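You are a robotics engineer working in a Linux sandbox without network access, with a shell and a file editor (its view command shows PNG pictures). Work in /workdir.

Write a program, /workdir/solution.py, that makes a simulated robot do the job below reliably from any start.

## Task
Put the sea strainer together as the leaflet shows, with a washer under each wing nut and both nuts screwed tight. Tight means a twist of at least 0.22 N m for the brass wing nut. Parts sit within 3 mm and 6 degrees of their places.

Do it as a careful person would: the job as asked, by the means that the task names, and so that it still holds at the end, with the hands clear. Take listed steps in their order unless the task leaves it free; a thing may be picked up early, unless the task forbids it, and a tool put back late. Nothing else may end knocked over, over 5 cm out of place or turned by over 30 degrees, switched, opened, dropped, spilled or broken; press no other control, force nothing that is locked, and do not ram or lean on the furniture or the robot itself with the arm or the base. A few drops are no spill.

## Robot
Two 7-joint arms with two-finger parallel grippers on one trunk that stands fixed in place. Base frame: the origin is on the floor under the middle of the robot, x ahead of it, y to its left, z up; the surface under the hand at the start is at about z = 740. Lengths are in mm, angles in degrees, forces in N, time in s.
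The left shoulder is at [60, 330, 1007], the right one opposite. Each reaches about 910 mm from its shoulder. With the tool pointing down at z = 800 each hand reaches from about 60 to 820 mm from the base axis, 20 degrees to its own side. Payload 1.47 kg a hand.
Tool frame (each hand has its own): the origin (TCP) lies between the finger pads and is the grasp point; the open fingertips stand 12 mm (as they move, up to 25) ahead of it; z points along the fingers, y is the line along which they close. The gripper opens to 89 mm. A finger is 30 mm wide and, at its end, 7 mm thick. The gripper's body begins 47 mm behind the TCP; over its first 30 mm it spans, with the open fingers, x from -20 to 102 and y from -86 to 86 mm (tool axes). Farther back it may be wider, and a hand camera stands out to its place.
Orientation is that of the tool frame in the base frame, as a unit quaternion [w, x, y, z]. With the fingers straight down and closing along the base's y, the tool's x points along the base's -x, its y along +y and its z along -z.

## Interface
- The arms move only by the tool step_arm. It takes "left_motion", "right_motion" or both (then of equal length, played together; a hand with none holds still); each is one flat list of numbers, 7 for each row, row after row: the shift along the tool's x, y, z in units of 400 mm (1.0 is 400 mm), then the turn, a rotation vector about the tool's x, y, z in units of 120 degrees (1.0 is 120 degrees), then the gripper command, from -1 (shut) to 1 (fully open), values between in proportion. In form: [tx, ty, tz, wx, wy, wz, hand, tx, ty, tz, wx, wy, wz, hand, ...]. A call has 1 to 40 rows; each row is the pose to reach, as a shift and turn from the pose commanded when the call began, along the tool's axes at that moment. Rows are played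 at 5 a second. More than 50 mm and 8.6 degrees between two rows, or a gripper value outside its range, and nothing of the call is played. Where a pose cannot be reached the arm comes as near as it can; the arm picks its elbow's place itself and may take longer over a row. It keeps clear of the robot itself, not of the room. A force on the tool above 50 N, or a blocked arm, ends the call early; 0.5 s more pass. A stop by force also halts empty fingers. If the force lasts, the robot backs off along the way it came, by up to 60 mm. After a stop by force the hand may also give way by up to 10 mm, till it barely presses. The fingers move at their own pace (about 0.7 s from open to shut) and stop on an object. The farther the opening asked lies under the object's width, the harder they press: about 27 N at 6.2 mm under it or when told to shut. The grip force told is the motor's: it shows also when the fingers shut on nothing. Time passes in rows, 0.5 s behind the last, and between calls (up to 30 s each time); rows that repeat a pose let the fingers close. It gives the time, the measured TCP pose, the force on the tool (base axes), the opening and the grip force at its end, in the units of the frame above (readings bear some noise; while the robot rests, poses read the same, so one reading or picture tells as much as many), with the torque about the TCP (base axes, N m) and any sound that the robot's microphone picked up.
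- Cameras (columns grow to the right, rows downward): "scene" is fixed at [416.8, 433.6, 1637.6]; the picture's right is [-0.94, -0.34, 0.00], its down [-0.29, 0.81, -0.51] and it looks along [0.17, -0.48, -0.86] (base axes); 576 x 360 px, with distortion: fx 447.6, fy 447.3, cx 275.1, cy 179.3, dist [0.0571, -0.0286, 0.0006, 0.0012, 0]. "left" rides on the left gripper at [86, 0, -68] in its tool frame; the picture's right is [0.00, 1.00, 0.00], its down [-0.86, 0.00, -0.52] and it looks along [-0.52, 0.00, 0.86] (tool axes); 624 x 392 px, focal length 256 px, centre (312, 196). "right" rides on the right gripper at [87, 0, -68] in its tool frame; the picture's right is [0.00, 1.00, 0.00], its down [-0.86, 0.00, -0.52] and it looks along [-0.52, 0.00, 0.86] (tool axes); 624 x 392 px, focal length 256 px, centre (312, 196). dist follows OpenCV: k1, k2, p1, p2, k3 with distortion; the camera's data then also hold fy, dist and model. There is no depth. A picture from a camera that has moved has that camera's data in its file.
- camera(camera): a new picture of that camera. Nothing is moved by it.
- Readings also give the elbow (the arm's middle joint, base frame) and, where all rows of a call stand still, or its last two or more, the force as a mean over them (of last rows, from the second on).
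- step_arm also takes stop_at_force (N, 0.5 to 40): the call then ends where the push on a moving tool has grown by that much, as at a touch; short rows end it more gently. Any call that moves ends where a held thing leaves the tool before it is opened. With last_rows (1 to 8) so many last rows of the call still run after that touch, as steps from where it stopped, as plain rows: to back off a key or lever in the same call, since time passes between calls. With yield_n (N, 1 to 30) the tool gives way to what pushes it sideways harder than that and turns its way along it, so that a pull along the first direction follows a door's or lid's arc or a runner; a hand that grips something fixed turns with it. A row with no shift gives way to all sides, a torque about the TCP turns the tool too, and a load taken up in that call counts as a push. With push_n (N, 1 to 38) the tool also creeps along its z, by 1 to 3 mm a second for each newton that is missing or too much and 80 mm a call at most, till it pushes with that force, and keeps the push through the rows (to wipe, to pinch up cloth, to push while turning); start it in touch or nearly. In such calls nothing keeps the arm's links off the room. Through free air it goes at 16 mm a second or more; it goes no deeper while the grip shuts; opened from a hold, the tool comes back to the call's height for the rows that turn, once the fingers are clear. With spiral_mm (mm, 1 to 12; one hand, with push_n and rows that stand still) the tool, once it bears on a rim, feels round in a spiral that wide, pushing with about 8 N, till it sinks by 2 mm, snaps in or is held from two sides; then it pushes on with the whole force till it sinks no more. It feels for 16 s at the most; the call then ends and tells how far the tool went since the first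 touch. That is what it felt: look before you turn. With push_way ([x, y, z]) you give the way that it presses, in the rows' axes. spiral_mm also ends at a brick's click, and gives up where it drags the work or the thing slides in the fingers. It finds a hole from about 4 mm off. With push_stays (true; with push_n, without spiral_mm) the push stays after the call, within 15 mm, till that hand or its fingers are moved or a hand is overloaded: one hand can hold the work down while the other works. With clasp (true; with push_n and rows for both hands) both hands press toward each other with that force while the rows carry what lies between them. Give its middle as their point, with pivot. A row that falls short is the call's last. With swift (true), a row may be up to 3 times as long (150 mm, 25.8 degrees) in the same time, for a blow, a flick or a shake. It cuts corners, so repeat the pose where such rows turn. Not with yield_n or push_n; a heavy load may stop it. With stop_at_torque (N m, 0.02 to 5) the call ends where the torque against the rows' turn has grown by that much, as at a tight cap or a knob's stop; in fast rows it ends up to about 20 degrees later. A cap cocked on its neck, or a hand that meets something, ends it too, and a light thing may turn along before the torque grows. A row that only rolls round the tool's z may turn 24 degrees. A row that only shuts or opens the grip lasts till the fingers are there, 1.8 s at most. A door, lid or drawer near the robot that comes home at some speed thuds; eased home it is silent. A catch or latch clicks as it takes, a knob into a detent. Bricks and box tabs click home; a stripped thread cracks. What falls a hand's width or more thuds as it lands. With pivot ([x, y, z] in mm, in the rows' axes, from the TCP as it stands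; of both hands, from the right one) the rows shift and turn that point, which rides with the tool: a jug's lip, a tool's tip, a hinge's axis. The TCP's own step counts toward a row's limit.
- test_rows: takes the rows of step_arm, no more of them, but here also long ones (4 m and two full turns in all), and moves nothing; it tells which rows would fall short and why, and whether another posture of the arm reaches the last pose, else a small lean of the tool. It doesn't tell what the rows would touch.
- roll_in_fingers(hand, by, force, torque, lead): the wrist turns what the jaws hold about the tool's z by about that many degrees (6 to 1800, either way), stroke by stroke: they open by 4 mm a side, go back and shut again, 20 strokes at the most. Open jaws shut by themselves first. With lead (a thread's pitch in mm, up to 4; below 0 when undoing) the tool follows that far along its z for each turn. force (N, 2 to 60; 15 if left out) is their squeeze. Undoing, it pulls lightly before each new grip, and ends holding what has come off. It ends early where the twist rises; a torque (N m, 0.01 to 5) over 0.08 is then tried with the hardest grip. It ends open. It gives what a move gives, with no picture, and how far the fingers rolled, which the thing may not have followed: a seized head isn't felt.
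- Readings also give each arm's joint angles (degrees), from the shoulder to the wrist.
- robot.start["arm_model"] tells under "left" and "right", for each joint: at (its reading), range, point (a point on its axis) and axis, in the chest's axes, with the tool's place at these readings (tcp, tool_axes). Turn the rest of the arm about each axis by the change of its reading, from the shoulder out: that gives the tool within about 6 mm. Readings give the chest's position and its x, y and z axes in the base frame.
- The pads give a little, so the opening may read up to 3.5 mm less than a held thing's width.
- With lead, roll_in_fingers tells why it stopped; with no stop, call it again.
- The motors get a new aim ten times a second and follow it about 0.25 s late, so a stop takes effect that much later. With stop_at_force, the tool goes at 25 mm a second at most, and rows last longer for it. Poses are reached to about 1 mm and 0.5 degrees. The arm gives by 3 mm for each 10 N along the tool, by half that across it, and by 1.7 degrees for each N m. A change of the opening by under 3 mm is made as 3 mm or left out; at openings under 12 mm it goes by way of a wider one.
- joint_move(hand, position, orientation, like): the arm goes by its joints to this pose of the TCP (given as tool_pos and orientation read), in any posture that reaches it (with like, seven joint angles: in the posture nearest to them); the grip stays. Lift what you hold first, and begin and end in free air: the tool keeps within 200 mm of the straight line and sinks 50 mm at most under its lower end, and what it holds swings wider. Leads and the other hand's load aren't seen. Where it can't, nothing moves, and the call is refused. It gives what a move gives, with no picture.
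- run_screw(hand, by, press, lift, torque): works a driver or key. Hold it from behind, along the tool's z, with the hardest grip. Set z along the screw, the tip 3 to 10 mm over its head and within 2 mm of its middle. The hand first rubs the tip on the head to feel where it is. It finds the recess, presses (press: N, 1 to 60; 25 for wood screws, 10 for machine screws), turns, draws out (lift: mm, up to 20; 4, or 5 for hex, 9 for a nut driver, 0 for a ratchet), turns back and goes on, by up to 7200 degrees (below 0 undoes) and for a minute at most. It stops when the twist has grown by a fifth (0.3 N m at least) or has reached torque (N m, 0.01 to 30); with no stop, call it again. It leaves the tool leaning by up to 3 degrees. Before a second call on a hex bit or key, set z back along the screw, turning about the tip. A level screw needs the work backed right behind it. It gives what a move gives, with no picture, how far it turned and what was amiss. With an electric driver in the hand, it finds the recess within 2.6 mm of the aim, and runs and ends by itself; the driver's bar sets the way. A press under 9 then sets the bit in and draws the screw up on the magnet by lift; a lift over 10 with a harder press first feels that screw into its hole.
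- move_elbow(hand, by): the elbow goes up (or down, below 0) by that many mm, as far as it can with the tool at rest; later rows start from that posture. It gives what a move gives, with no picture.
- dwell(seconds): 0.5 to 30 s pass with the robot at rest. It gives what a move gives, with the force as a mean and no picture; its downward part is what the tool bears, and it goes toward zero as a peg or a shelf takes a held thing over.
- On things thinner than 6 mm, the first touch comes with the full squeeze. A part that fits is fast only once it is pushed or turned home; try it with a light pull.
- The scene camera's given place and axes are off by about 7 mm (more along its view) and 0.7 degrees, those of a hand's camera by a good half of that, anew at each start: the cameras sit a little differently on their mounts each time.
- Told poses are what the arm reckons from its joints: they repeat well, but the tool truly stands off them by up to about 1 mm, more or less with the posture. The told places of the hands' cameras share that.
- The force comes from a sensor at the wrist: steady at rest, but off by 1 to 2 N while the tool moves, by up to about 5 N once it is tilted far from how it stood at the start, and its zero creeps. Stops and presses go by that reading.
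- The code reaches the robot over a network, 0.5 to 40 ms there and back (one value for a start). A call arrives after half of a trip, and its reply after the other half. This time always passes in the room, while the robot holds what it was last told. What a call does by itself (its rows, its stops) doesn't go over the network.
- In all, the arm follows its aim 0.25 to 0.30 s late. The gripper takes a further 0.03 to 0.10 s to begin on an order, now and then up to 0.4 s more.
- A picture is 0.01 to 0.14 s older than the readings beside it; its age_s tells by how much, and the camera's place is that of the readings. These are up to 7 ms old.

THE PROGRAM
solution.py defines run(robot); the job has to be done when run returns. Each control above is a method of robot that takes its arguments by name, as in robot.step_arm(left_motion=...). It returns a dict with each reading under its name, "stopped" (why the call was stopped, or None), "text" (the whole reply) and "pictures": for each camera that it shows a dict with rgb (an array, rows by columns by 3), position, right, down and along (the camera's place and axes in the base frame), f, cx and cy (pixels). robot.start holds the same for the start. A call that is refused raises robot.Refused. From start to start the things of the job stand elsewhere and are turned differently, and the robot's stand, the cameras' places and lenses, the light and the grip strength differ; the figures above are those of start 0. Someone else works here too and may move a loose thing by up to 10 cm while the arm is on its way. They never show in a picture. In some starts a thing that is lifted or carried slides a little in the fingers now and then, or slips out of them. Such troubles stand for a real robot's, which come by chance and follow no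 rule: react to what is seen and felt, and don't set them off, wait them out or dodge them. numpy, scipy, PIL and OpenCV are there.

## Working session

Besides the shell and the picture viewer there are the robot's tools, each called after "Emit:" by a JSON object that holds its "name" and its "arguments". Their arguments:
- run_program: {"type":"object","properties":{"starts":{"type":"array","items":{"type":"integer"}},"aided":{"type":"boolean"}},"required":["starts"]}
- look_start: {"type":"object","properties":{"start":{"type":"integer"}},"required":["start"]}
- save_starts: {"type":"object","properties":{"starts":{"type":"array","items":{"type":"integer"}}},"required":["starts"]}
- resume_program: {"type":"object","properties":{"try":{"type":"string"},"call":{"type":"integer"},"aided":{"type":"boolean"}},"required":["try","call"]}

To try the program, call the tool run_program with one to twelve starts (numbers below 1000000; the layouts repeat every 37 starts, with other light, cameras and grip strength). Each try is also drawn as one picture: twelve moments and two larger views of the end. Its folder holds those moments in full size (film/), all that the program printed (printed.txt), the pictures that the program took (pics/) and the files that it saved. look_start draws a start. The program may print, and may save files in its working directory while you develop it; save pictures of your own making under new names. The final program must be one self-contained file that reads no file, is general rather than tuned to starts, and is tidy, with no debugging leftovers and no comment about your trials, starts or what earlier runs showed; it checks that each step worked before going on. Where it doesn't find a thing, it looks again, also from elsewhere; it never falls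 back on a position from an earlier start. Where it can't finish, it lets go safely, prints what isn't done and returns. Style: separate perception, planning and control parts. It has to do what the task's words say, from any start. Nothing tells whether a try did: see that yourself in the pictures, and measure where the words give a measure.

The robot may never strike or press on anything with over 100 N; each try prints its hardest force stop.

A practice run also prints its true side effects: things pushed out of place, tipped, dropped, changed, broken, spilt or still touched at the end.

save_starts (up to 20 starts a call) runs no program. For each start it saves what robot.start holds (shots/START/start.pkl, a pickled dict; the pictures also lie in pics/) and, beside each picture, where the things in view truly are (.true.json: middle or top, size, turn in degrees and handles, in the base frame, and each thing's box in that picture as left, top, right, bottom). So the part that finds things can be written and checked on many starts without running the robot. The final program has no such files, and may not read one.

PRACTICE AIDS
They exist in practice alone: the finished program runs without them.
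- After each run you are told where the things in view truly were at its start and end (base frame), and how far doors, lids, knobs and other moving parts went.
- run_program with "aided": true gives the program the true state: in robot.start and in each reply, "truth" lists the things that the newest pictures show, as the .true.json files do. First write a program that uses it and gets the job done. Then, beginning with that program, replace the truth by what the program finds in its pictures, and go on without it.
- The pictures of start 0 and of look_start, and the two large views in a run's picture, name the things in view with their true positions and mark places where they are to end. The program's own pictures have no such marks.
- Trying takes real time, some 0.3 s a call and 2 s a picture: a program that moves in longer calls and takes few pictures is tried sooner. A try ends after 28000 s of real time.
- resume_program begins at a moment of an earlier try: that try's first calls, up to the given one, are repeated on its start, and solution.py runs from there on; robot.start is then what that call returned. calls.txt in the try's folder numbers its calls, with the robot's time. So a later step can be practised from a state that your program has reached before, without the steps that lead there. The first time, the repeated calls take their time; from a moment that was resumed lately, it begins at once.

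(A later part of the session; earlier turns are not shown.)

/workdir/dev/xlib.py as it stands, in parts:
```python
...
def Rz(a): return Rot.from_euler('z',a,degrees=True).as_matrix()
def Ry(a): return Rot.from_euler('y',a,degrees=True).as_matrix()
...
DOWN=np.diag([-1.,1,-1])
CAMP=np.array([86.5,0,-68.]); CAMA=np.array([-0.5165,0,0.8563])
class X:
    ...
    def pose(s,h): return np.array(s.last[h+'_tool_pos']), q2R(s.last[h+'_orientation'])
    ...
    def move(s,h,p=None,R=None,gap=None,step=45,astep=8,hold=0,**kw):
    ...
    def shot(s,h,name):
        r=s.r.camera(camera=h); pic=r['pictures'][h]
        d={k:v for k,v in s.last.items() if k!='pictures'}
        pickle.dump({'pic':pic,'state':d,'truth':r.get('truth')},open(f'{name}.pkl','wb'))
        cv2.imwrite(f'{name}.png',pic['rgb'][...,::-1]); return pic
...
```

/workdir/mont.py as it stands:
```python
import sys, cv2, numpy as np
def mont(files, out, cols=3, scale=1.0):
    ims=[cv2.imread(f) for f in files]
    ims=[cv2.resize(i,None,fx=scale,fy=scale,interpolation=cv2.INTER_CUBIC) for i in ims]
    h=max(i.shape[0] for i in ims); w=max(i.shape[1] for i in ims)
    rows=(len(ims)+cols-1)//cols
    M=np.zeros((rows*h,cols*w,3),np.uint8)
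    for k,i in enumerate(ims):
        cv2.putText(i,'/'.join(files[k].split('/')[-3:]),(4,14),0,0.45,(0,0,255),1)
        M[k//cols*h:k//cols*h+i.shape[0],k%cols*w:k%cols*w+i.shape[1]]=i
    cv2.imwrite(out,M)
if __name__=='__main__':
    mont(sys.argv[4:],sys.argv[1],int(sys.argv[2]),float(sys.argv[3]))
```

View /workdir/v/m.png

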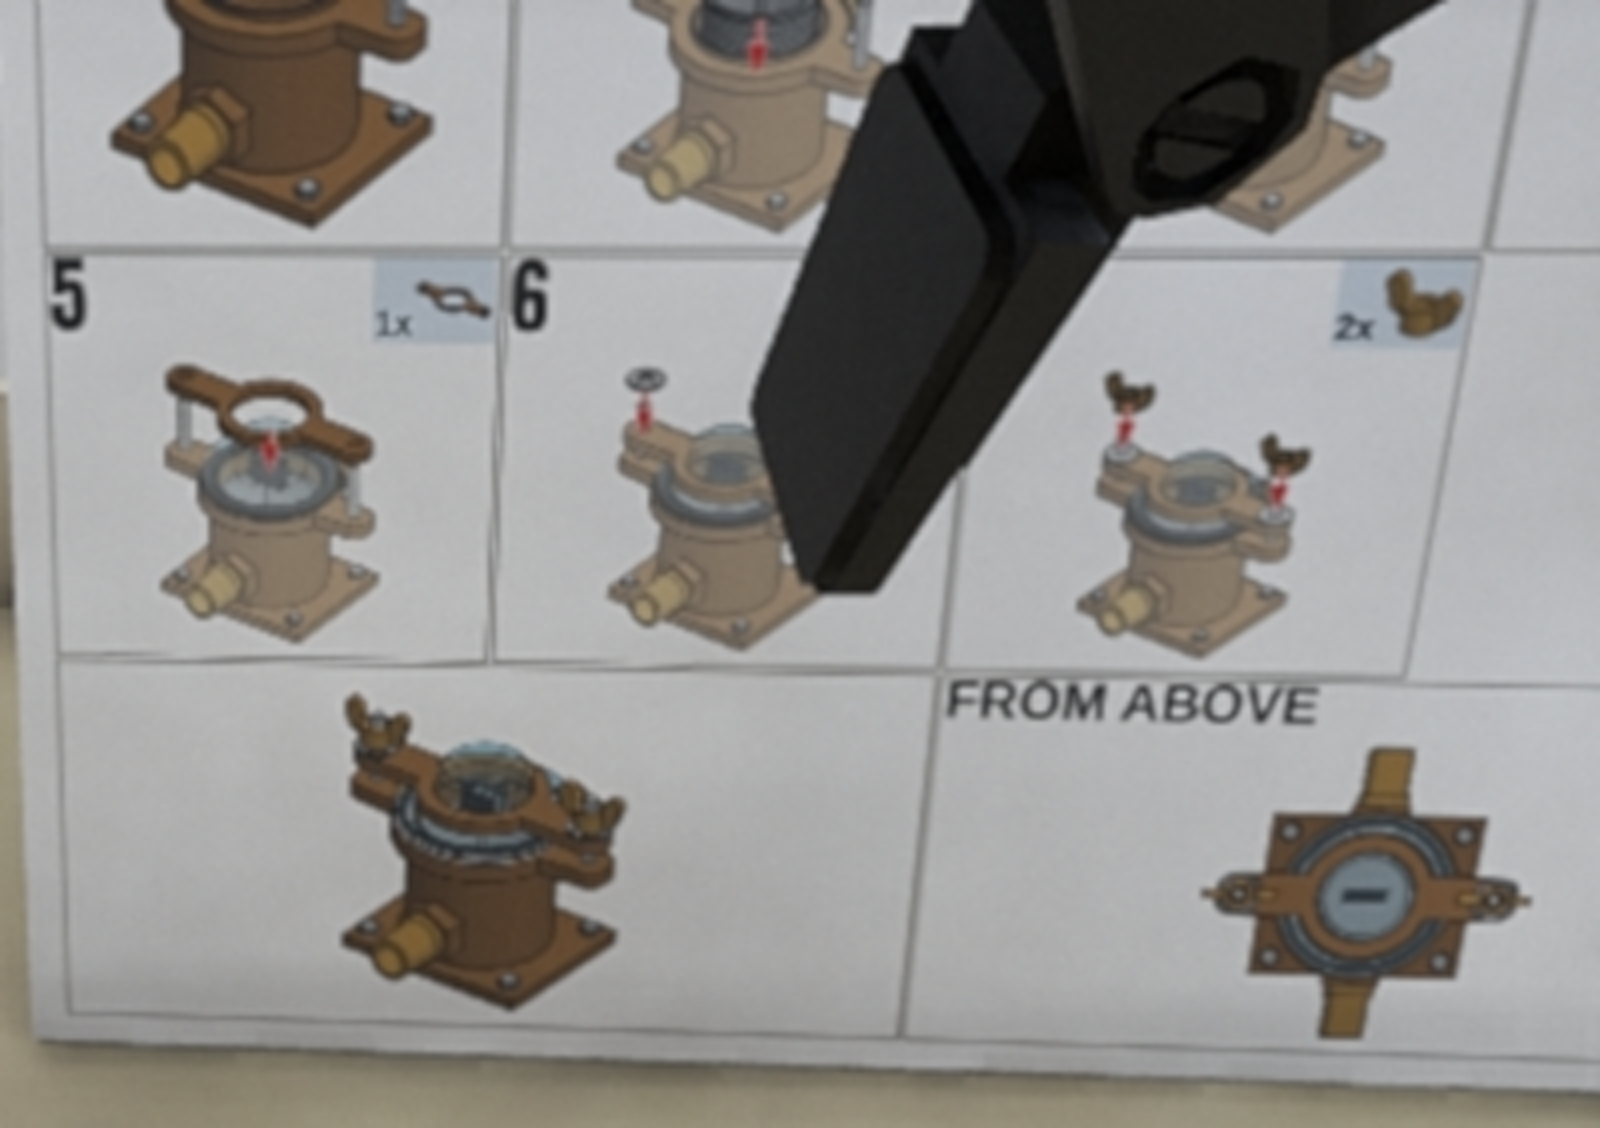

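View /workdir/v/m2.png

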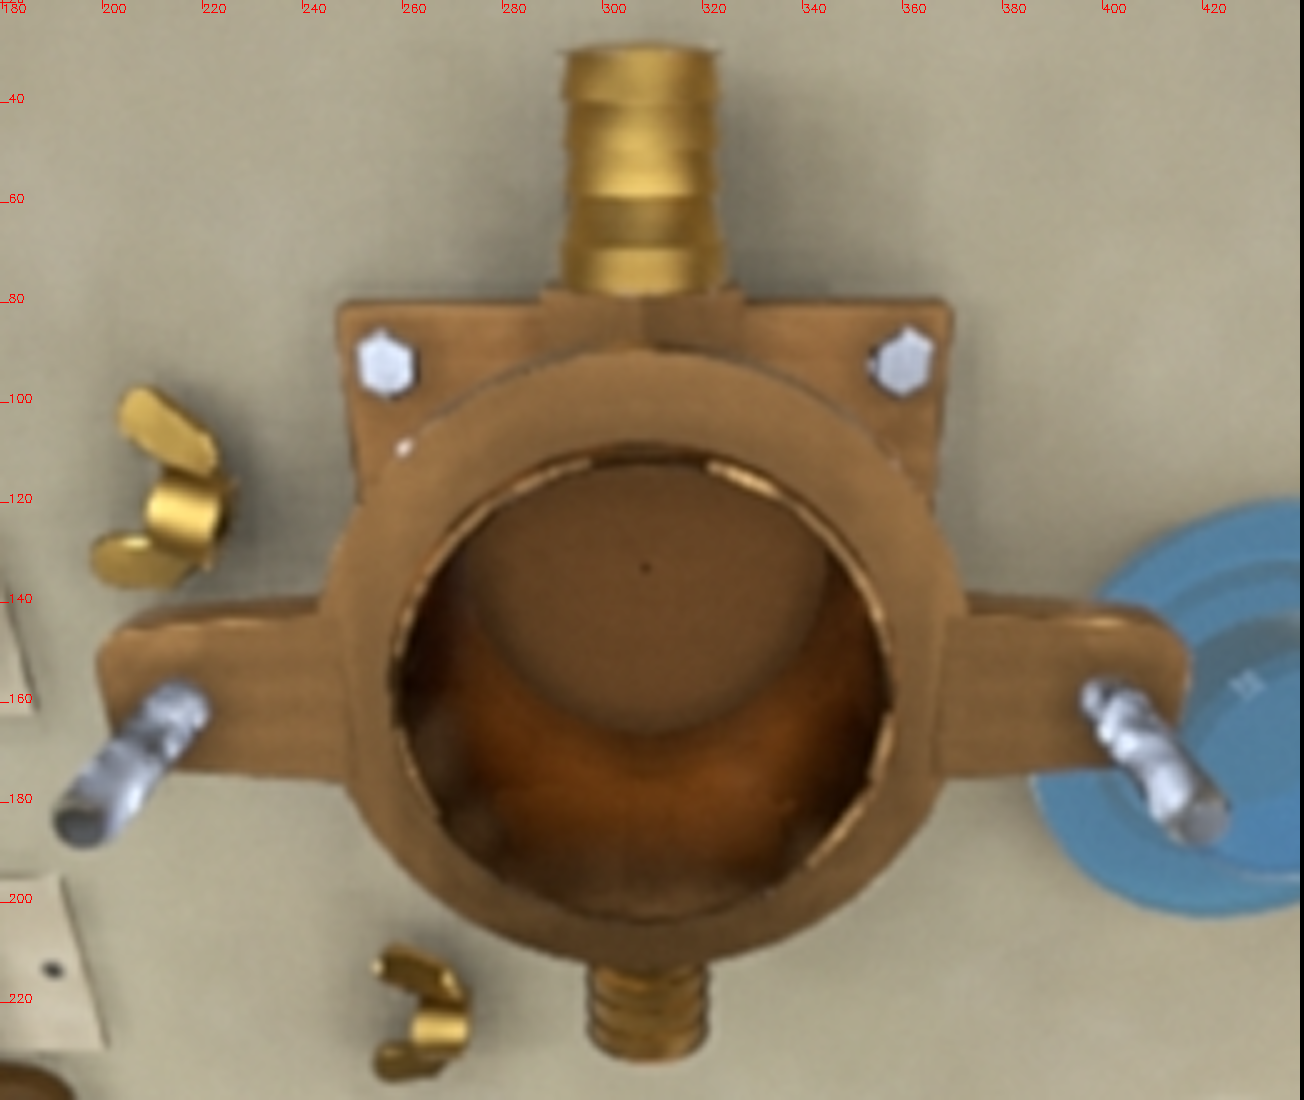

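View /workdir/v/m3.png

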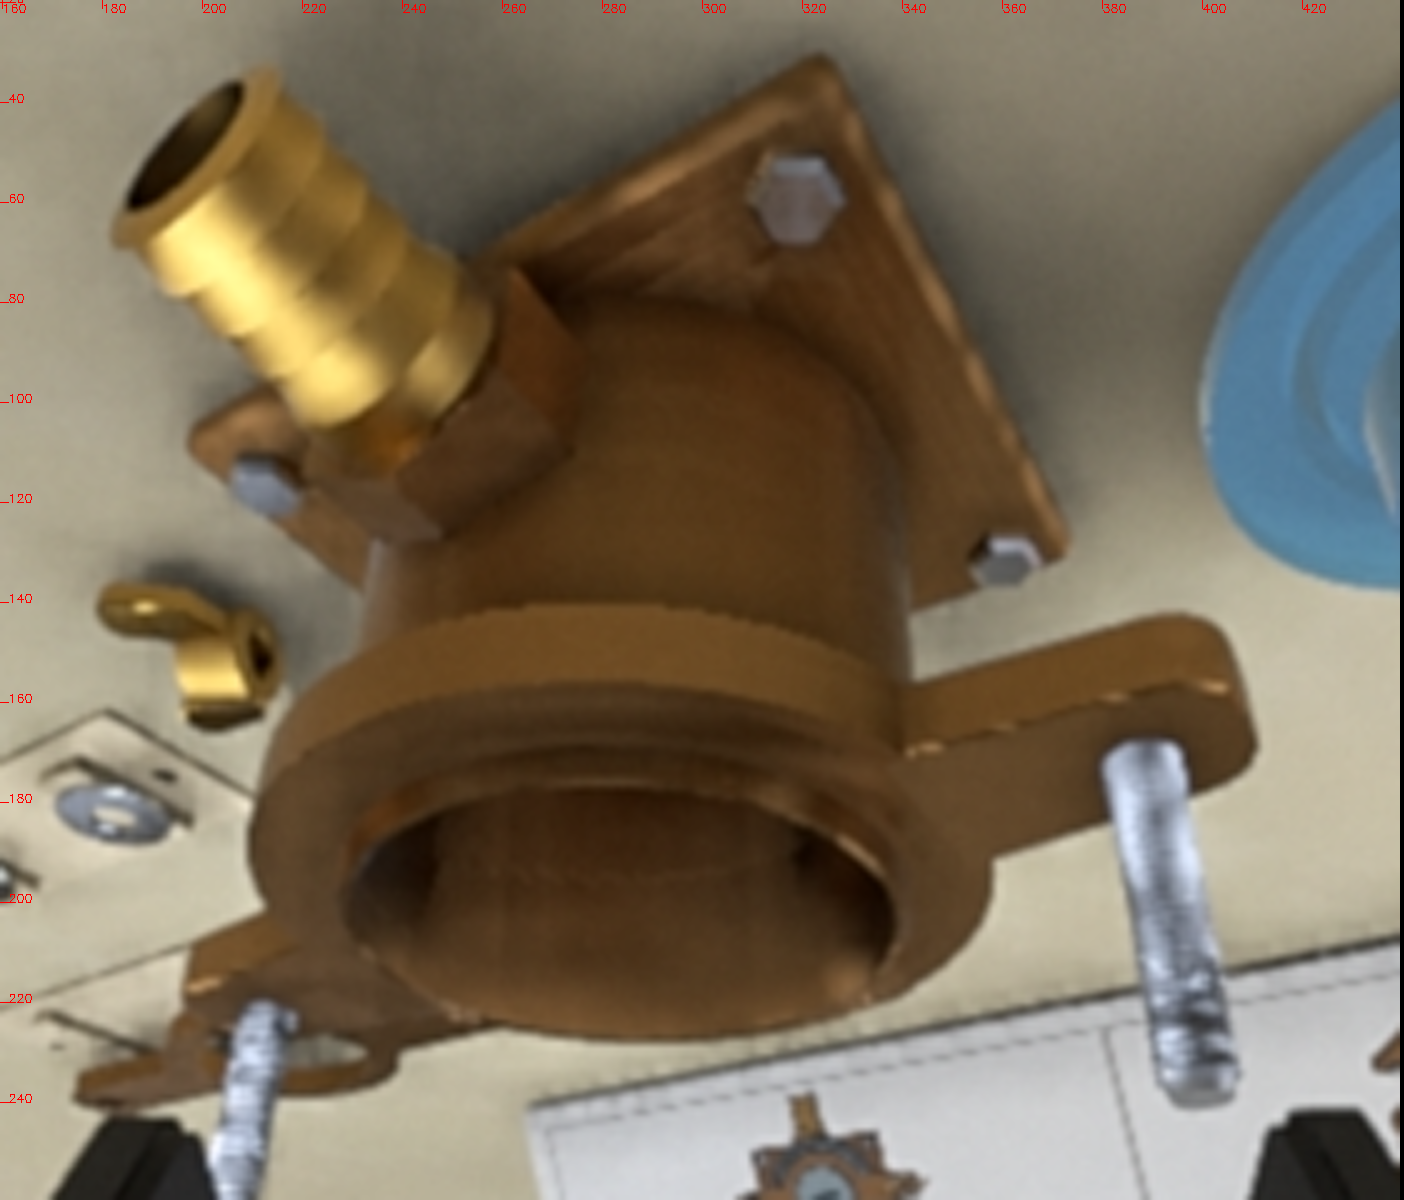

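View /workdir/runs/004_start0/film.png

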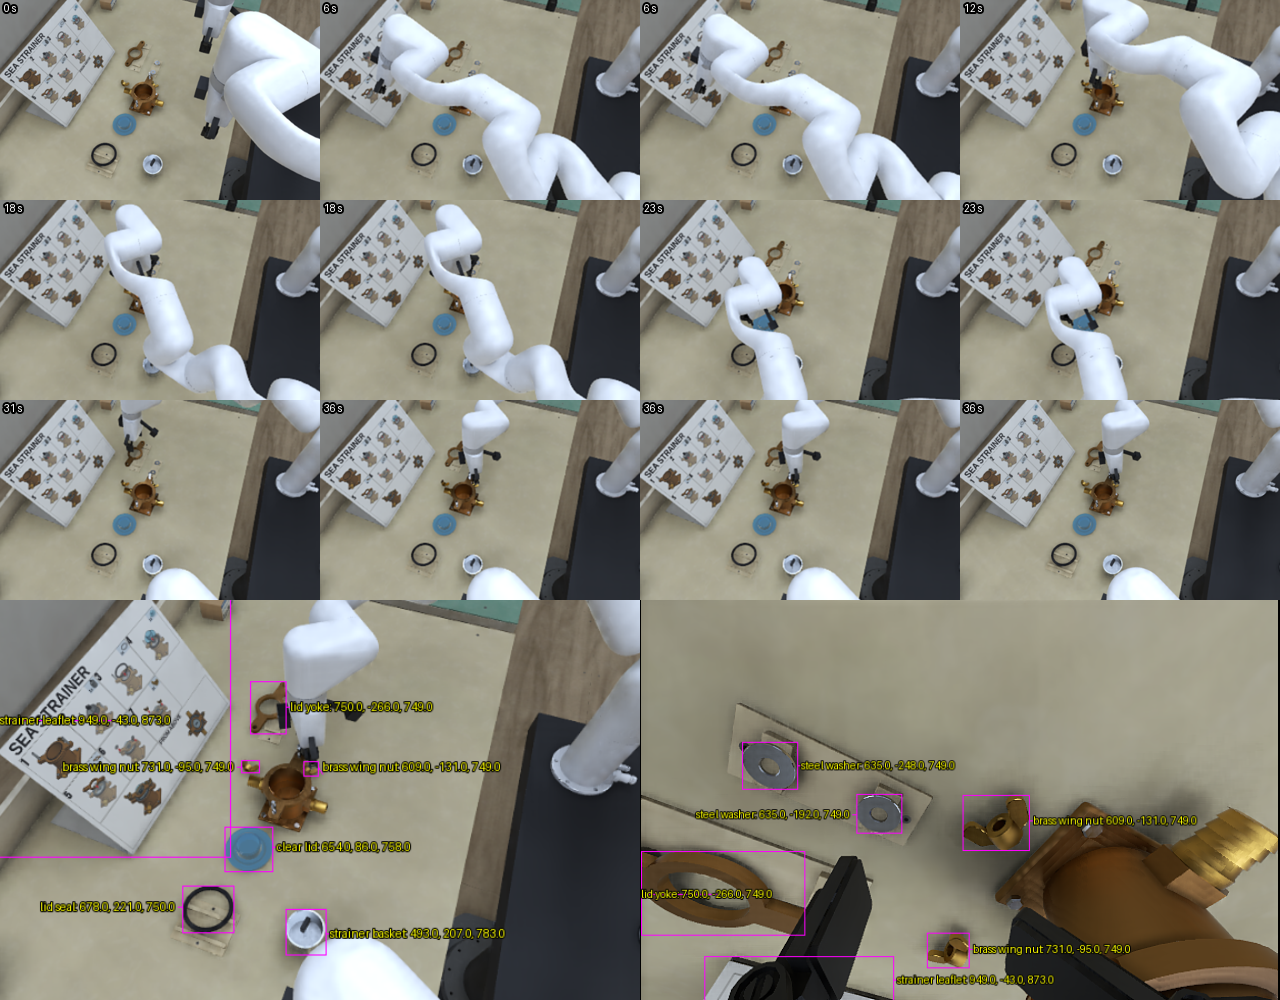

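```bash
cd /workdir; python3 - <<'E'
import pickle,numpy as np
from scipy.spatial.transform import Rotation as Rot
np.set_printoptions(precision=2,suppress=True,linewidth=200)
for s in range(0,37,2):
    st=pickle.load(open(f'shots/{s}/start.pkl','rb'))
    o=[]
    for h in ['left','right']:
        p=st['pictures'][h]; q=st[h+'_orientation']; R=Rot.from_quat([q[1],q[2],q[3],q[0]]).as_matrix()
        o.append(f"{R.T@(np.array(p['position'])-st[h+'_tool_pos'])} {R.T@p['along']} {p['f']} {p['cx']} {p['cy']} {p.get('dist')} {p['rgb'].shape}")
    p=st['pictures']['scene']
    print(s,*o,np.array(p['position']),p['f'],p.get('model'),p['rgb'].shape)
E
python3 mont.py v/m2.png 3 1 shots/{24,25,26,27,28,29,30,31,32,33,34,35}/pics/000_scene.png
```

```text
0 [ 87.1   0.4 -68. ] [-0.52 -0.    0.86] 256.1 312.0 196.0 None (392, 624, 3) [ 86.6   0.4 -68.2] [-0.52 -0.    0.86] 256.1 312.0 196.0 None (392, 624, 3) [ 416.8  433.6 1637.6] 447.6 radial (360, 576, 3)
2 [ 86.1   -0.24 -67.9 ] [-0.52 -0.    0.86] 256.1 312.0 196.0 None (392, 624, 3) [ 88.4    0.04 -67.5 ] [-0.52 -0.    0.86] 256.1 312.0 196.0 None (392, 624, 3) [ 158.7 -633.  1386. ] 420.8 radial (360, 576, 3)
4 [ 86.8   -0.44 -67.7 ] [-0.52 -0.    0.86] 256.1 312.0 196.0 None (392, 624, 3) [ 87.16  -0.01 -68.57] [-0.52 -0.    0.86] 256.1 312.0 196.0 None (392, 624, 3) [ 493.3 -554.6 1627.6] 446.7 radial (360, 576, 3)
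6 [ 86.1  -0.1 -67.9] [-0.52 -0.    0.86] 256.1 312.0 196.0 None (392, 624, 3) [ 86.23  -0.51 -68.54] [-0.52  0.    0.86] 256.1 312.0 196.0 None (392, 624, 3) [ 270.4  590.7 1474.3] 464.3 radial (360, 576, 3)
8 [ 86.2   0.3 -67.7] [-0.52 -0.    0.86] 256.1 312.0 196.0 None (392, 624, 3) [ 86.16  -0.07 -68.37] [-0.52 -0.    0.86] 256.1 312.0 196.0 None (392, 624, 3) [  251.2 -1116.   1528.5] 488.5 radial (360, 576, 3)
10 [ 86.7   0.5 -67.6] [-0.52 -0.    0.86] 256.1 312.0 196.0 None (392, 624, 3) [ 86.5    0.32 -68.3 ] [-0.52  0.    0.86] 256.1 312.0 196.0 None (392, 624, 3) [ 197.6 -890.1 1672.6] 488.5 radial (360, 576, 3)
12 [ 87.    -0.53 -67.4 ] [-0.52  0.    0.86] 256.1 312.0 196.0 None (392, 624, 3) [ 87.2    0.23 -68.3 ] [-0.52 -0.    0.86] 256.1 312.0 196.0 None (392, 624, 3) [ 256.6 -597.3 1409.5] 411.8 radial (360, 576, 3)
14 [ 86.6   -0.37 -67.7 ] [-0.52  0.    0.86] 256.1 312.0 196.0 None (392, 624, 3) [ 86.6  -0.3 -67.9] [-0.52 -0.    0.86] 256.1 312.0 196.0 None (392, 624, 3) [ 233.9  616.  1437.2] 451.5 radial (360, 576, 3)
16 [ 86.8    0.33 -67.8 ] [-0.52  0.    0.86] 256.1 312.0 196.0 None (392, 624, 3) [ 86.16   0.2  -68.37] [-0.52  0.    0.86] 256.1 312.0 196.0 None (392, 624, 3) [  20.5 -991.8 1528.3] 488.5 radial (360, 576, 3)
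18 [ 87.1    0.36 -67.6 ] [-0.52 -0.    0.86] 256.1 312.0 196.0 None (392, 624, 3) [ 86.7   0.2 -68.2] [-0.52  0.    0.86] 256.1 312.0 196.0 None (392, 624, 3) [ 324.5 -711.1 1609.6] 488.5 radial (360, 576, 3)
20 [ 85.9    0.13 -66.8 ] [-0.52 -0.    0.86] 256.1 312.0 196.0 None (392, 624, 3) [ 86.26  -0.37 -68.67] [-0.52  0.    0.86] 256.1 312.0 196.0 None (392, 624, 3) [ 523.9 -692.5 1475. ] 423.7 radial (360, 576, 3)
22 [ 86.8   0.1 -67.7] [-0.52 -0.    0.86] 256.1 312.0 196.0 None (392, 624, 3) [ 86.7   0.2 -68.5] [-0.52 -0.    0.86] 256.1 312.0 196.0 None (392, 624, 3) [ 202.7 -796.3 1827.9] 488.5 radial (360, 576, 3)
24 [ 86.7    0.11 -67.8 ] [-0.52  0.    0.86] 256.1 312.0 196.0 None (392, 624, 3) [ 86.4   0.  -68.3] [-0.52 -0.    0.86] 256.1 312.0 196.0 None (392, 624, 3) [ 297.9  583.5 1420.8] 471.3 radial (360, 576, 3)
26 [ 86.5   -0.76 -67.7 ] [-0.52  0.    0.86] 256.1 312.0 196.0 None (392, 624, 3) [ 86.86  -0.47 -68.87] [-0.52  0.    0.86] 256.1 312.0 196.0 None (392, 624, 3) [ 159.2  946.4 1740.2] 488.5 radial (360, 576, 3)
28 [ 86.9  -0.3 -67.7] [-0.52  0.    0.86] 256.1 312.0 196.0 None (392, 624, 3) [ 86.8   -0.21 -68.4 ] [-0.52  0.    0.86] 256.1 312.0 196.0 None (392, 624, 3) [ 167.1  620.2 1415.9] 450.6 radial (360, 576, 3)
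30 [ 86.2  -0.1 -67.8] [-0.52 -0.    0.86] 256.1 312.0 196.0 None (392, 624, 3) [ 86.7   0.1 -68.5] [-0.52 -0.    0.86] 256.1 312.0 196.0 None (392, 624, 3) [ 238.5 -562.  1402.1] 431.3 radial (360, 576, 3)
32 [ 86.2  -0.1 -68. ] [-0.52  0.    0.86] 256.1 312.0 196.0 None (392, 624, 3) [ 86.5   -0.07 -68.3 ] [-0.52 -0.    0.86] 256.1 312.0 196.0 None (392, 624, 3) [ 106.3  674.7 1440.5] 471.6 radial (360, 576, 3)
34 [ 86.46   0.1  -67.77] [-0.52  0.    0.86] 256.1 312.0 196.0 None (392, 624, 3) [ 86.3  -0.2 -68. ] [-0.52 -0.    0.86] 256.1 312.0 196.0 None (392, 624, 3) [ 300.8  686.6 1576.1] 473.5 radial (360, 576, 3)
36 [ 86.36   0.04 -67.77] [-0.52 -0.    0.86] 256.1 312.0 196.0 None (392, 624, 3) [ 86.6   -0.47 -68.1 ] [-0.52  0.    0.86] 256.1 312.0 196.0 None (392, 624, 3) [ 228.6  795.  1478.8] 488.5 radial (360, 576, 3)
```

View /workdir/v/m2.png

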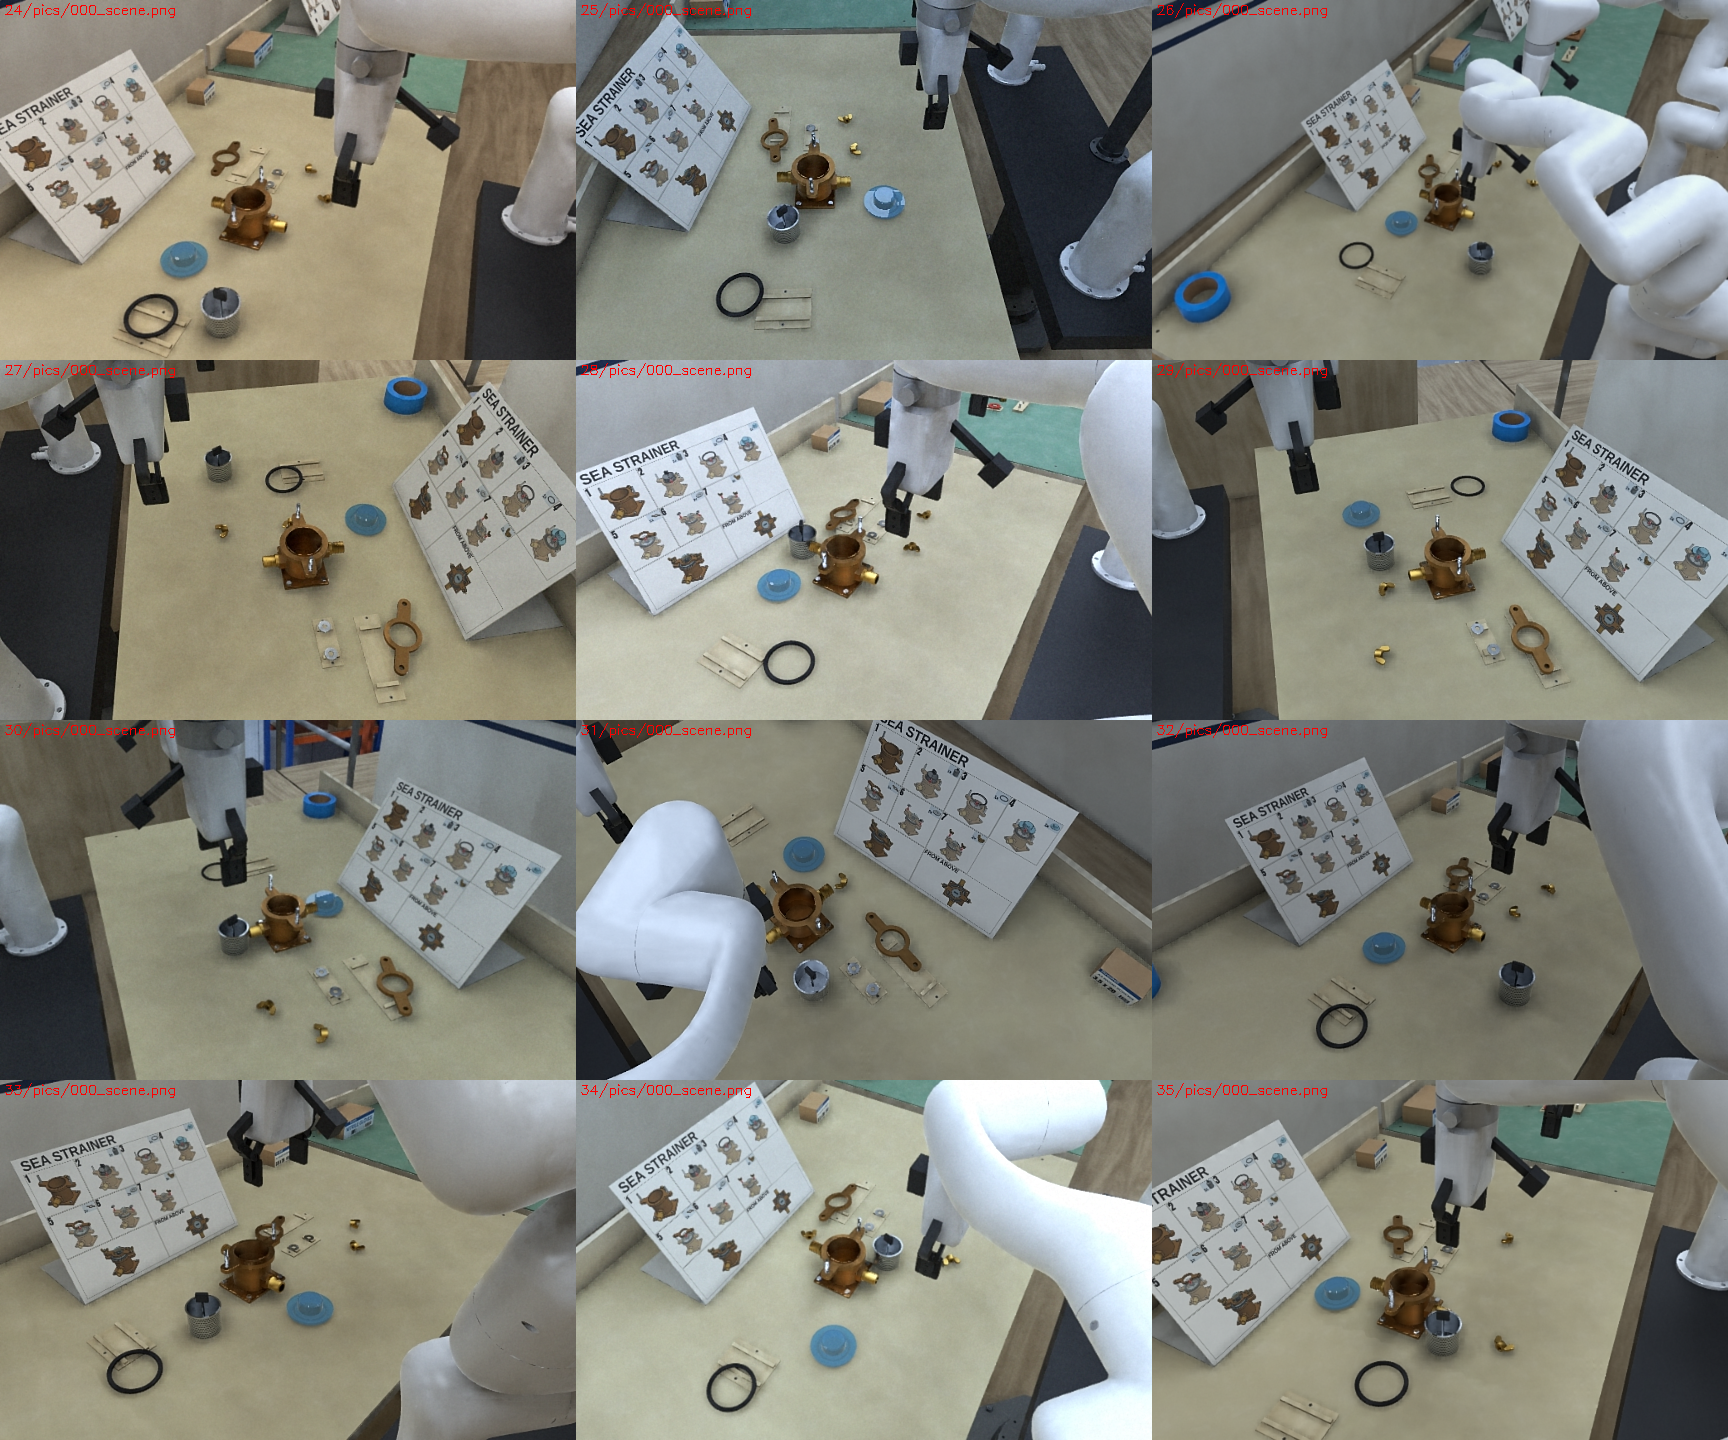

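```bash
cd /workdir; python3 - <<'E'
import pickle,numpy as np,glob
from scipy.spatial.transform import Rotation as Rot
np.set_printoptions(precision=2,suppress=True,linewidth=200)
st0=pickle.load(open('shots/0/start.pkl','rb'))
def fk(m,q):
    R=np.eye(3);t=np.zeros(3)
    for i in range(7):
        a=np.array(m['axis'][i]);a=a/np.linalg.norm(a);p=np.array(m['point'][i])
        Ri=Rot.from_rotvec(a*np.radians(q[i]-m['at'][i])).as_matrix()
        t=t+R@(p-Ri@p);R=R@Ri
    return R@m['tcp']+t+[0,0,1007],R@np.array(m['tool_axes']).T
for f in sorted(glob.glob('runs/004_start0/*.pkl')):
    d=pickle.load(open(f,'rb'));p=d['pic'];st=d['state'];h='right' if '/R' in f else 'left'
    q=st[h+'_orientation']; R=Rot.from_quat([q[1],q[2],q[3],q[0]]).as_matrix()
    Rc=np.array([p['right'],p['down'],p['along']]).T
    pf,Rf=fk(st0['arm_model'][h],st[h+'_joint angles'])
    print(f[-9:],R.T@(np.array(p['position'])-st[h+'_tool_pos']),Rc.T@(np.array(p['position'])-st[h+'_tool_pos']),Rot.from_matrix(R.T@Rc).as_rotvec(degrees=True),p['age_s'],'fk',pf-st[h+'_tool_pos'],Rot.from_matrix(R.T@Rf).as_rotvec(degrees=True))
# zero config
for h in ['left','right']:
    m=st0['arm_model'][h]
    R=np.eye(3);t=np.zeros(3)
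    for i in range(7):
        a=np.array(m['axis'][i]);a=a/np.linalg.norm(a);p=np.array(m['point'][i])
        print(h,i,R@p+t,R@a)
        Ri=Rot.from_rotvec(a*np.radians(0-m['at'][i])).as_matrix()
        t=t+R@(p-Ri@p);R=R@Ri
    print(R@m['tcp']+t,R@np.array(m['tool_axes']).T)
E
```

```text
t0/L0.pkl [ 87.    -0.14 -67.6 ] [  -0.2   -39.59 -102.81] [-24.36 -24.38  87.63] 0.044 fk [ 0.32  0.37 -0.39] [-0.12 -0.   -0.09]
t0/L1.pkl [ 87.3    0.19 -67.62] [  -0.04  -39.73 -103.03] [-24.38 -24.46  87.7 ] 0.046 fk [ 0.02 -0.05 -0.25] [-0.01  0.    0.04]
t0/L2.pkl [ 86.61  -0.27 -67.91] [  -0.36  -38.95 -102.94] [-24.42 -24.44  87.64] 0.048 fk [ 0.25 -0.46  0.35] [-0.03 -0.05  0.02]
t0/L3.pkl [ 87.14   0.08 -67.94] [  -0.16  -39.56 -103.18] [-24.25 -24.46  87.62] 0.033 fk [-0.32 -0.68  0.12] [0.08 0.02 0.03]
t0/L4.pkl [ 86.73  -0.24 -68.05] [  -0.31  -39.18 -103.04] [-24.34 -24.35  87.64] 0.018 fk [-0.12 -0.78  0.01] [0.02 0.04 0.03]
t0/L5.pkl [ 86.95  -0.51 -67.48] [  -0.61  -39.37 -102.78] [-24.44 -24.5   87.61] 0.037 fk [-0.14  0.07 -0.23] [-0.02 -0.04 -0.03]
t0/L6.pkl [ 87.23  -0.18 -67.77] [  -0.18  -39.62 -103.11] [-24.44 -24.37  87.64] 0.045 fk [-0.37  0.1   0.19] [-0.05  0.02  0.04]
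t0/R0.pkl [ 86.8    0.13 -68.6 ] [   0.07  -38.84 -103.6 ] [-24.37 -24.42  87.58] 0.035 fk [ 0.16 -0.64  0.4 ] [-0.03 -0.06 -0.  ]
t0/R1.pkl [ 86.5   0.4 -69. ] [   0.15  -38.41 -103.77] [-24.32 -24.45  87.69] 0.021 fk [-0.12 -0.51 -0.24] [-0.02  0.06  0.09]
t0/R2.pkl [ 86.34   0.3  -68.55] [   0.14  -38.52 -103.3 ] [-24.31 -24.43  87.61] 0.039 fk [0.42 0.1  0.62] [-0.01 -0.04 -0.01]
t0/R3.pkl [ 86.36   0.19 -68.27] [   0.01  -38.69 -103.06] [-24.28 -24.46  87.59] 0.024 fk [ 0.2   1.05 -0.69] [ 0.13  0.05 -0.07]
leaf0.pkl [ 86.99  -0.2  -67.76] [  -0.39  -39.49 -102.96] [-24.29 -24.45  87.62] 0.047 fk [ 0.04 -0.15 -0.61] [0.01 0.07 0.01]
leaf1.pkl [ 87.3   -0.19 -67.92] [  -0.27  -39.66 -103.25] [-24.31 -24.43  87.55] 0.049 fk [-0.41 -0.57  0.74] [ 0.   -0.02 -0.01]
leaf2.pkl [ 87.18  -0.18 -68.16] [  -0.27  -39.59 -103.34] [-24.28 -24.34  87.62] 0.03 fk [-0.16 -0.22 -0.14] [-0.1   0.09  0.03]
leaf3.pkl [ 86.92   0.61 -68.36] [   0.25  -39.18 -103.42] [-24.22 -24.48  87.69] 0.047 fk [-0.16 -0.43 -0.11] [0.04 0.06 0.12]
leaf4.pkl [ 86.9    0.21 -67.84] [  -0.09  -39.42 -102.96] [-24.27 -24.44  87.71] 0.022 fk [0.2  0.27 0.83] [ 0.03 -0.01  0.03]
leaf5.pkl [ 87.22   0.31 -67.89] [   0.27  -39.67 -103.15] [-24.3  -24.38  87.56] 0.046 fk [-0.46 -0.75 -0.9 ] [ 0.06  0.1  -0.03]
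left 0 [ 60. 330.   0.] [ 0.  0. -1.]
left 1 [ 60. 330.   0.] [0. 1. 0.]
left 2 [ 59.93 329.98 293.  ] [ 0.  0. -1.]
left 3 [112.52 330.   293.  ] [-0.  1.  0.]
left 4 [ 35.05 329.96 635.46] [ 0.  0. -1.]
left 5 [ 35.05 329.96 635.46] [-0.  1.  0.]
left 6 [-40.98 329.92 732.44] [ 0.  0. -1.]
[-40.98 329.93 882.24] [[-1.  0. -0.]
 [-0. -1. -0.]
 [-0. -0.  1.]]
right 0 [  60. -330.    0.] [0. 0. 1.]
right 1 [  60. -330.    0.] [0. 1. 0.]
right 2 [  60.01 -330.04  293.02] [-0.  0.  1.]
right 3 [ 112.45 -329.98  292.99] [0. 1. 0.]
right 4 [  34.95 -330.01  635.52] [-0. -0.  1.]
right 5 [  34.95 -330.01  635.52] [0. 1. 0.]
right 6 [ -40.99 -330.04  732.52] [-0. -0.  1.]
[ -40.93 -330.03  882.32] [[-1. -0. -0.]
 [ 0. -1. -0.]
 [-0. -0.  1.]]
```

```bash
cd /workdir; cat > dev/e2.py <<'E'
def path(x,h,poses,gap=None,hold=2,**kw):
    if gap is not None: x.g[h]=max(-1,min(1,gap/44.5-1))
    for p,R in poses:
        x.move(h,p,R,hold=hold,**kw)
def spin(x,h,p,y0,y1,pitch=0):
    n=int(np.ceil(abs(y1-y0)/90))
    p0=x.pose(h)[0]
    for k in range(1,n+1): x.move(h,p0+(np.array(p)-p0)*k/n,Rz(y0+(y1-y0)*k/n)@Ry(pitch*k/n)@DOWN,hold=2 if k==n else 0)
def run(robot):
    x=X(robot)
    B=np.array([600,0,830.])
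    x.move('right',[330,-420,1050],Rz(-60)@DOWN)
    x.move('left',[350,330,1000],Rz(60)@DOWN)
    for h,sg in [('left',1),('right',-1)]:
        x.move(h,[400,330*sg,900],Rz(60*sg)@DOWN,hold=2)
        for g in [89,70,50,30,15,0]:
            x.move(h,gap=g,hold=4); x.shot(h,f'{h}_fing{g}')
        x.move(h,[400,330*sg,960],gap=89)
        y=60*sg
        for i,(yaw,dx,dy,z) in enumerate([(20,0,0,920),(20,-40,40,960),(65,0,0,910),(110,0,0,910),(155,0,0,910),(200,0,0,910),(245,0,0,910),(290,0,0,910),(200,-60,60,1000),(110,-60,60,1000),(20,-60,60,1000)]):
            spin(x,h,B*[1,1,0]+[dx,dy*sg,z],y,yaw*sg); y=yaw*sg
            x.shot(h,f'{h}_body{i}')
        for i,(yaw,pitch,d) in enumerate([(20,-25,170),(20,-50,200),(75,-50,200),(75,-25,170)]):
            R=Rz(yaw*sg)@Ry(pitch)@DOWN
            p=B+[0,0,10]-R@(CAMP+CAMA*d)
            x.move(h,[p[0],p[1],max(p[2],x.pose(h)[0][2])],R); x.move(h,p,R,hold=2); x.shot(h,f'{h}_side{i}')
            x.move(h,[p[0]-30,p[1],960],R)
        x.move(h,[400,330*sg,1000],Rz(60*sg)@DOWN)
        parts={'left':[('seal',[511,219,742]),('lid',[359,149,758]),('basket',[410,8,810])],'right':[('yoke',[657,-225,752]),('wash',[585,-170,749]),('nut',[429,-101,749])]}[h]
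        for name,c in parts:
            c=np.array(c,float); y=60*sg
            x.move(h,[c[0],c[1],950],Rz(y)@DOWN)
            for i,yaw in enumerate([20,110,200,290] if name!='yoke' else [20,110,200]):
                z={'seal':810,'lid':850,'basket':870,'yoke':800,'wash':790,'nut':785}[name]
                if name=='wash': c=np.array([585,-190,749.])
                x.move(h,[c[0],c[1],900 if name=='wash' else z],gap=89 if name not in('nut',) else 60)
                spin(x,h,[c[0],c[1],900 if name=='wash' else z],y,yaw*sg); y=yaw*sg
                if name=='wash':
                    if yaw in(110,290): continue
                    x.move(h,[c[0],c[1],z],hold=2)
                if name=='nut' and yaw in (290,): pass
                x.shot(h,f'{h}_{name}{i}')
            x.move(h,[c[0],c[1],950]); spin(x,h,[c[0],c[1],950],y,60*sg)
        # precision tests
        x.move(h,[420,350*sg,800],Rz(60*sg)@DOWN,gap=0,hold=0)
        for k in range(3):
            x.last=robot.dwell(seconds=0.5); print('dwell',x.last[h+'_tool_pos'],x.last[h+'_orientation'],x.last[h+'_force'])
        for d in [0.5,0.5,0.5,-0.5,-0.5,-0.5,1,-1]:
            x.move(h,x.pose(h)[0]+[d,0,0])
        for g in [0,24,48,70,89]:
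            x.move(h,[420,350*sg,775],gap=g,hold=4)
            x.move(h,[420,350*sg,745],step=1.0,stop_at_force=3)
            print(x.last['text'] if g==0 else '')
            x.last=robot.dwell(seconds=0.5); print('touch',g,x.last[h+'_tool_pos'],x.last[h+'_force'],x.last[h+'_finger_gap'])
            x.move(h,[420,350*sg,775])
        x.move(h,[330,420*sg,1050])
E
cat dev/xlib.py dev/e2.py > solution.py
```

```text
(no output)
```

Emit:
{"name": "run_program", "arguments": {"starts": [3], "aided": true}}

```text
start 3: the program ran to its end; ended at 379 s after 270 calls; force stops 0; side effects: none; picture: runs/005_start3/film.png
truly, at the start (base frame, mm): strainer basket middle [410.0, 8.0, 783.0], turned 131.0 degrees; lid seal middle [511.0, 219.0, 742.0], turned -53.0 degrees; clear lid middle [359.0, 149.0, 758.0], turned 171.0 degrees; lid yoke middle [657.0, -225.0, 752.0], turned -97.0 degrees; steel washer middle [585.0, -142.0, 749.0], turned -90.0 degrees; steel washer middle [585.0, -198.0, 749.0], turned -90.0 degrees; brass wing nut middle [669.0, -50.0, 749.0], turned 154.0 degrees; brass wing nut middle [429.0, -101.0, 749.0], turned -169.0 degrees
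truly, at the end (base frame, mm): strainer basket middle [360.0, 34.0, 783.0], turned 130.0 degrees; lid seal middle [511.0, 219.0, 742.0], turned -53.0 degrees; clear lid middle [359.0, 149.0, 758.0], turned 171.0 degrees; lid yoke middle [657.0, -225.0, 752.0], turned -97.0 degrees; steel washer middle [585.0, -142.0, 749.0], turned -90.0 degrees; steel washer middle [585.0, -198.0, 749.0], turned -90.0 degrees; brass wing nut middle [429.0, -101.0, 749.0], turned -169.0 degrees
ht -> [ 420 -350  775] at [ 418.9 -349.5  774.4] err 1.3 0.16 F [0.2, 0.0, -0.1] gap 23.9 0.1 J [133.7, -3.6, -137.7, 151.9, -6.2, 25.5, -118.3] stop None t 353.5 []
right -> [ 420 -350  775] at [ 420.5 -350.   775.5] err 0.7 0.00 F [0.4, 0.0, 0.0] gap 48.1 0.1 J [133.6, -3.7, -137.6, 151.5, -6.2, 25.8, -118.4] stop None t 355.1 []
right -> [ 420 -350  745] at [ 420.7 -349.9  763.8] err 18.8 0.16 F [0.2, 0.0, 0.7] gap 48.1 0.0 J [133.8, -6.9, -138.8, 151.4, -11.8, 23.7, -114.3] stop stopped in row 14 (right hand): the force on the tool changed by as much as was asked; the commanded pose now lies on the row's line, as far along as the tool got t 358.5 []

touch 48 [420.6, -349.9, 763.8] [0.5, 0.1, 0.5] 48.1
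right -> [ 420 -350  775] at [ 418.9 -350.4  774.2] err 1.4 0.16 F [0.3, -0.1, 0.0] gap 48.1 0.1 J [132.2, -3.8, -136.4, 151.8, -6.7, 25.5, -118.1] stop None t 360.2 []
right -> [ 420 -350  775] at [ 421.  -349.6  775.5] err 1.2 0.20 F [0.2, 0.0, 0.1] gap 69.9 0.0 J [132.2, -4.0, -136.3, 151.4, -6.8, 25.9, -118.2] stop None t 361.8 []
right -> [ 420 -350  745] at [ 420.8 -349.9  759.3] err 14.3 0.13 F [0.1, -0.3, 0.8] gap 69.9 0.1 J [132.8, -8.3, -138.3, 151.3, -14.5, 23.1, -112.6] stop stopped in row 20 (right hand): the force on the tool changed by as much as was asked; the commanded pose now lies on the row's line, as far along as the tool got t 366.2 []

touch 70 [420.7, -349.9, 759.3] [0.4, -0.3, 0.9] 69.9
right -> [ 420 -350  775] at [ 419.3 -350.3  774.8] err 0.8 0.16 F [0.0, -0.5, 0.2] gap 69.9 0.1 J [130.2, -3.9, -134.4, 151.7, -7.0, 25.7, -118.1] stop None t 368.0 []
right -> [ 420 -350  775] at [ 420.6 -349.7  775.1] err 0.7 0.00 F [0.2, 0.0, 0.0] gap 88.9 0.0 J [130.2, -4.1, -134.4, 151.5, -7.2, 25.8, -117.8] stop None t 369.7 []
right -> [ 420 -350  745] at [ 419.8 -349.7  752.7] err 7.7 0.16 F [-0.1, -0.4, 1.0] gap 88.9 0.1 J [131.9, -10.0, -138.2, 151.3, -18.4, 22.2, -109.8] stop stopped in row 25 (right hand): the force on the tool changed by as much as was asked; the commanded pose now lies on the row's line, as far along as the tool got t 375.3 []

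touch 89 [419.8, -349.7, 752.7] [-0.1, -0.3, 0.8] 88.9
right -> [ 420 -350  775] at [ 420.  -350.4  774.9] err 0.4 0.16 F [0.1, -0.2, -0.1] gap 88.9 0.0 J [127.5, -4.2, -131.8, 151.6, -7.7, 25.7, -117.6] stop None t 377.1 []
right -> [ 330 -420 1050] at [ 329.6 -420.1 1049.3] err 0.8 0.36 F [0.1, -0.2, -0.1] gap 88.9 0.2 J [131.6, 42.5, -159.1, 136.6, 14.0, 83.8, -154.3] stop None t 379.0 []
```

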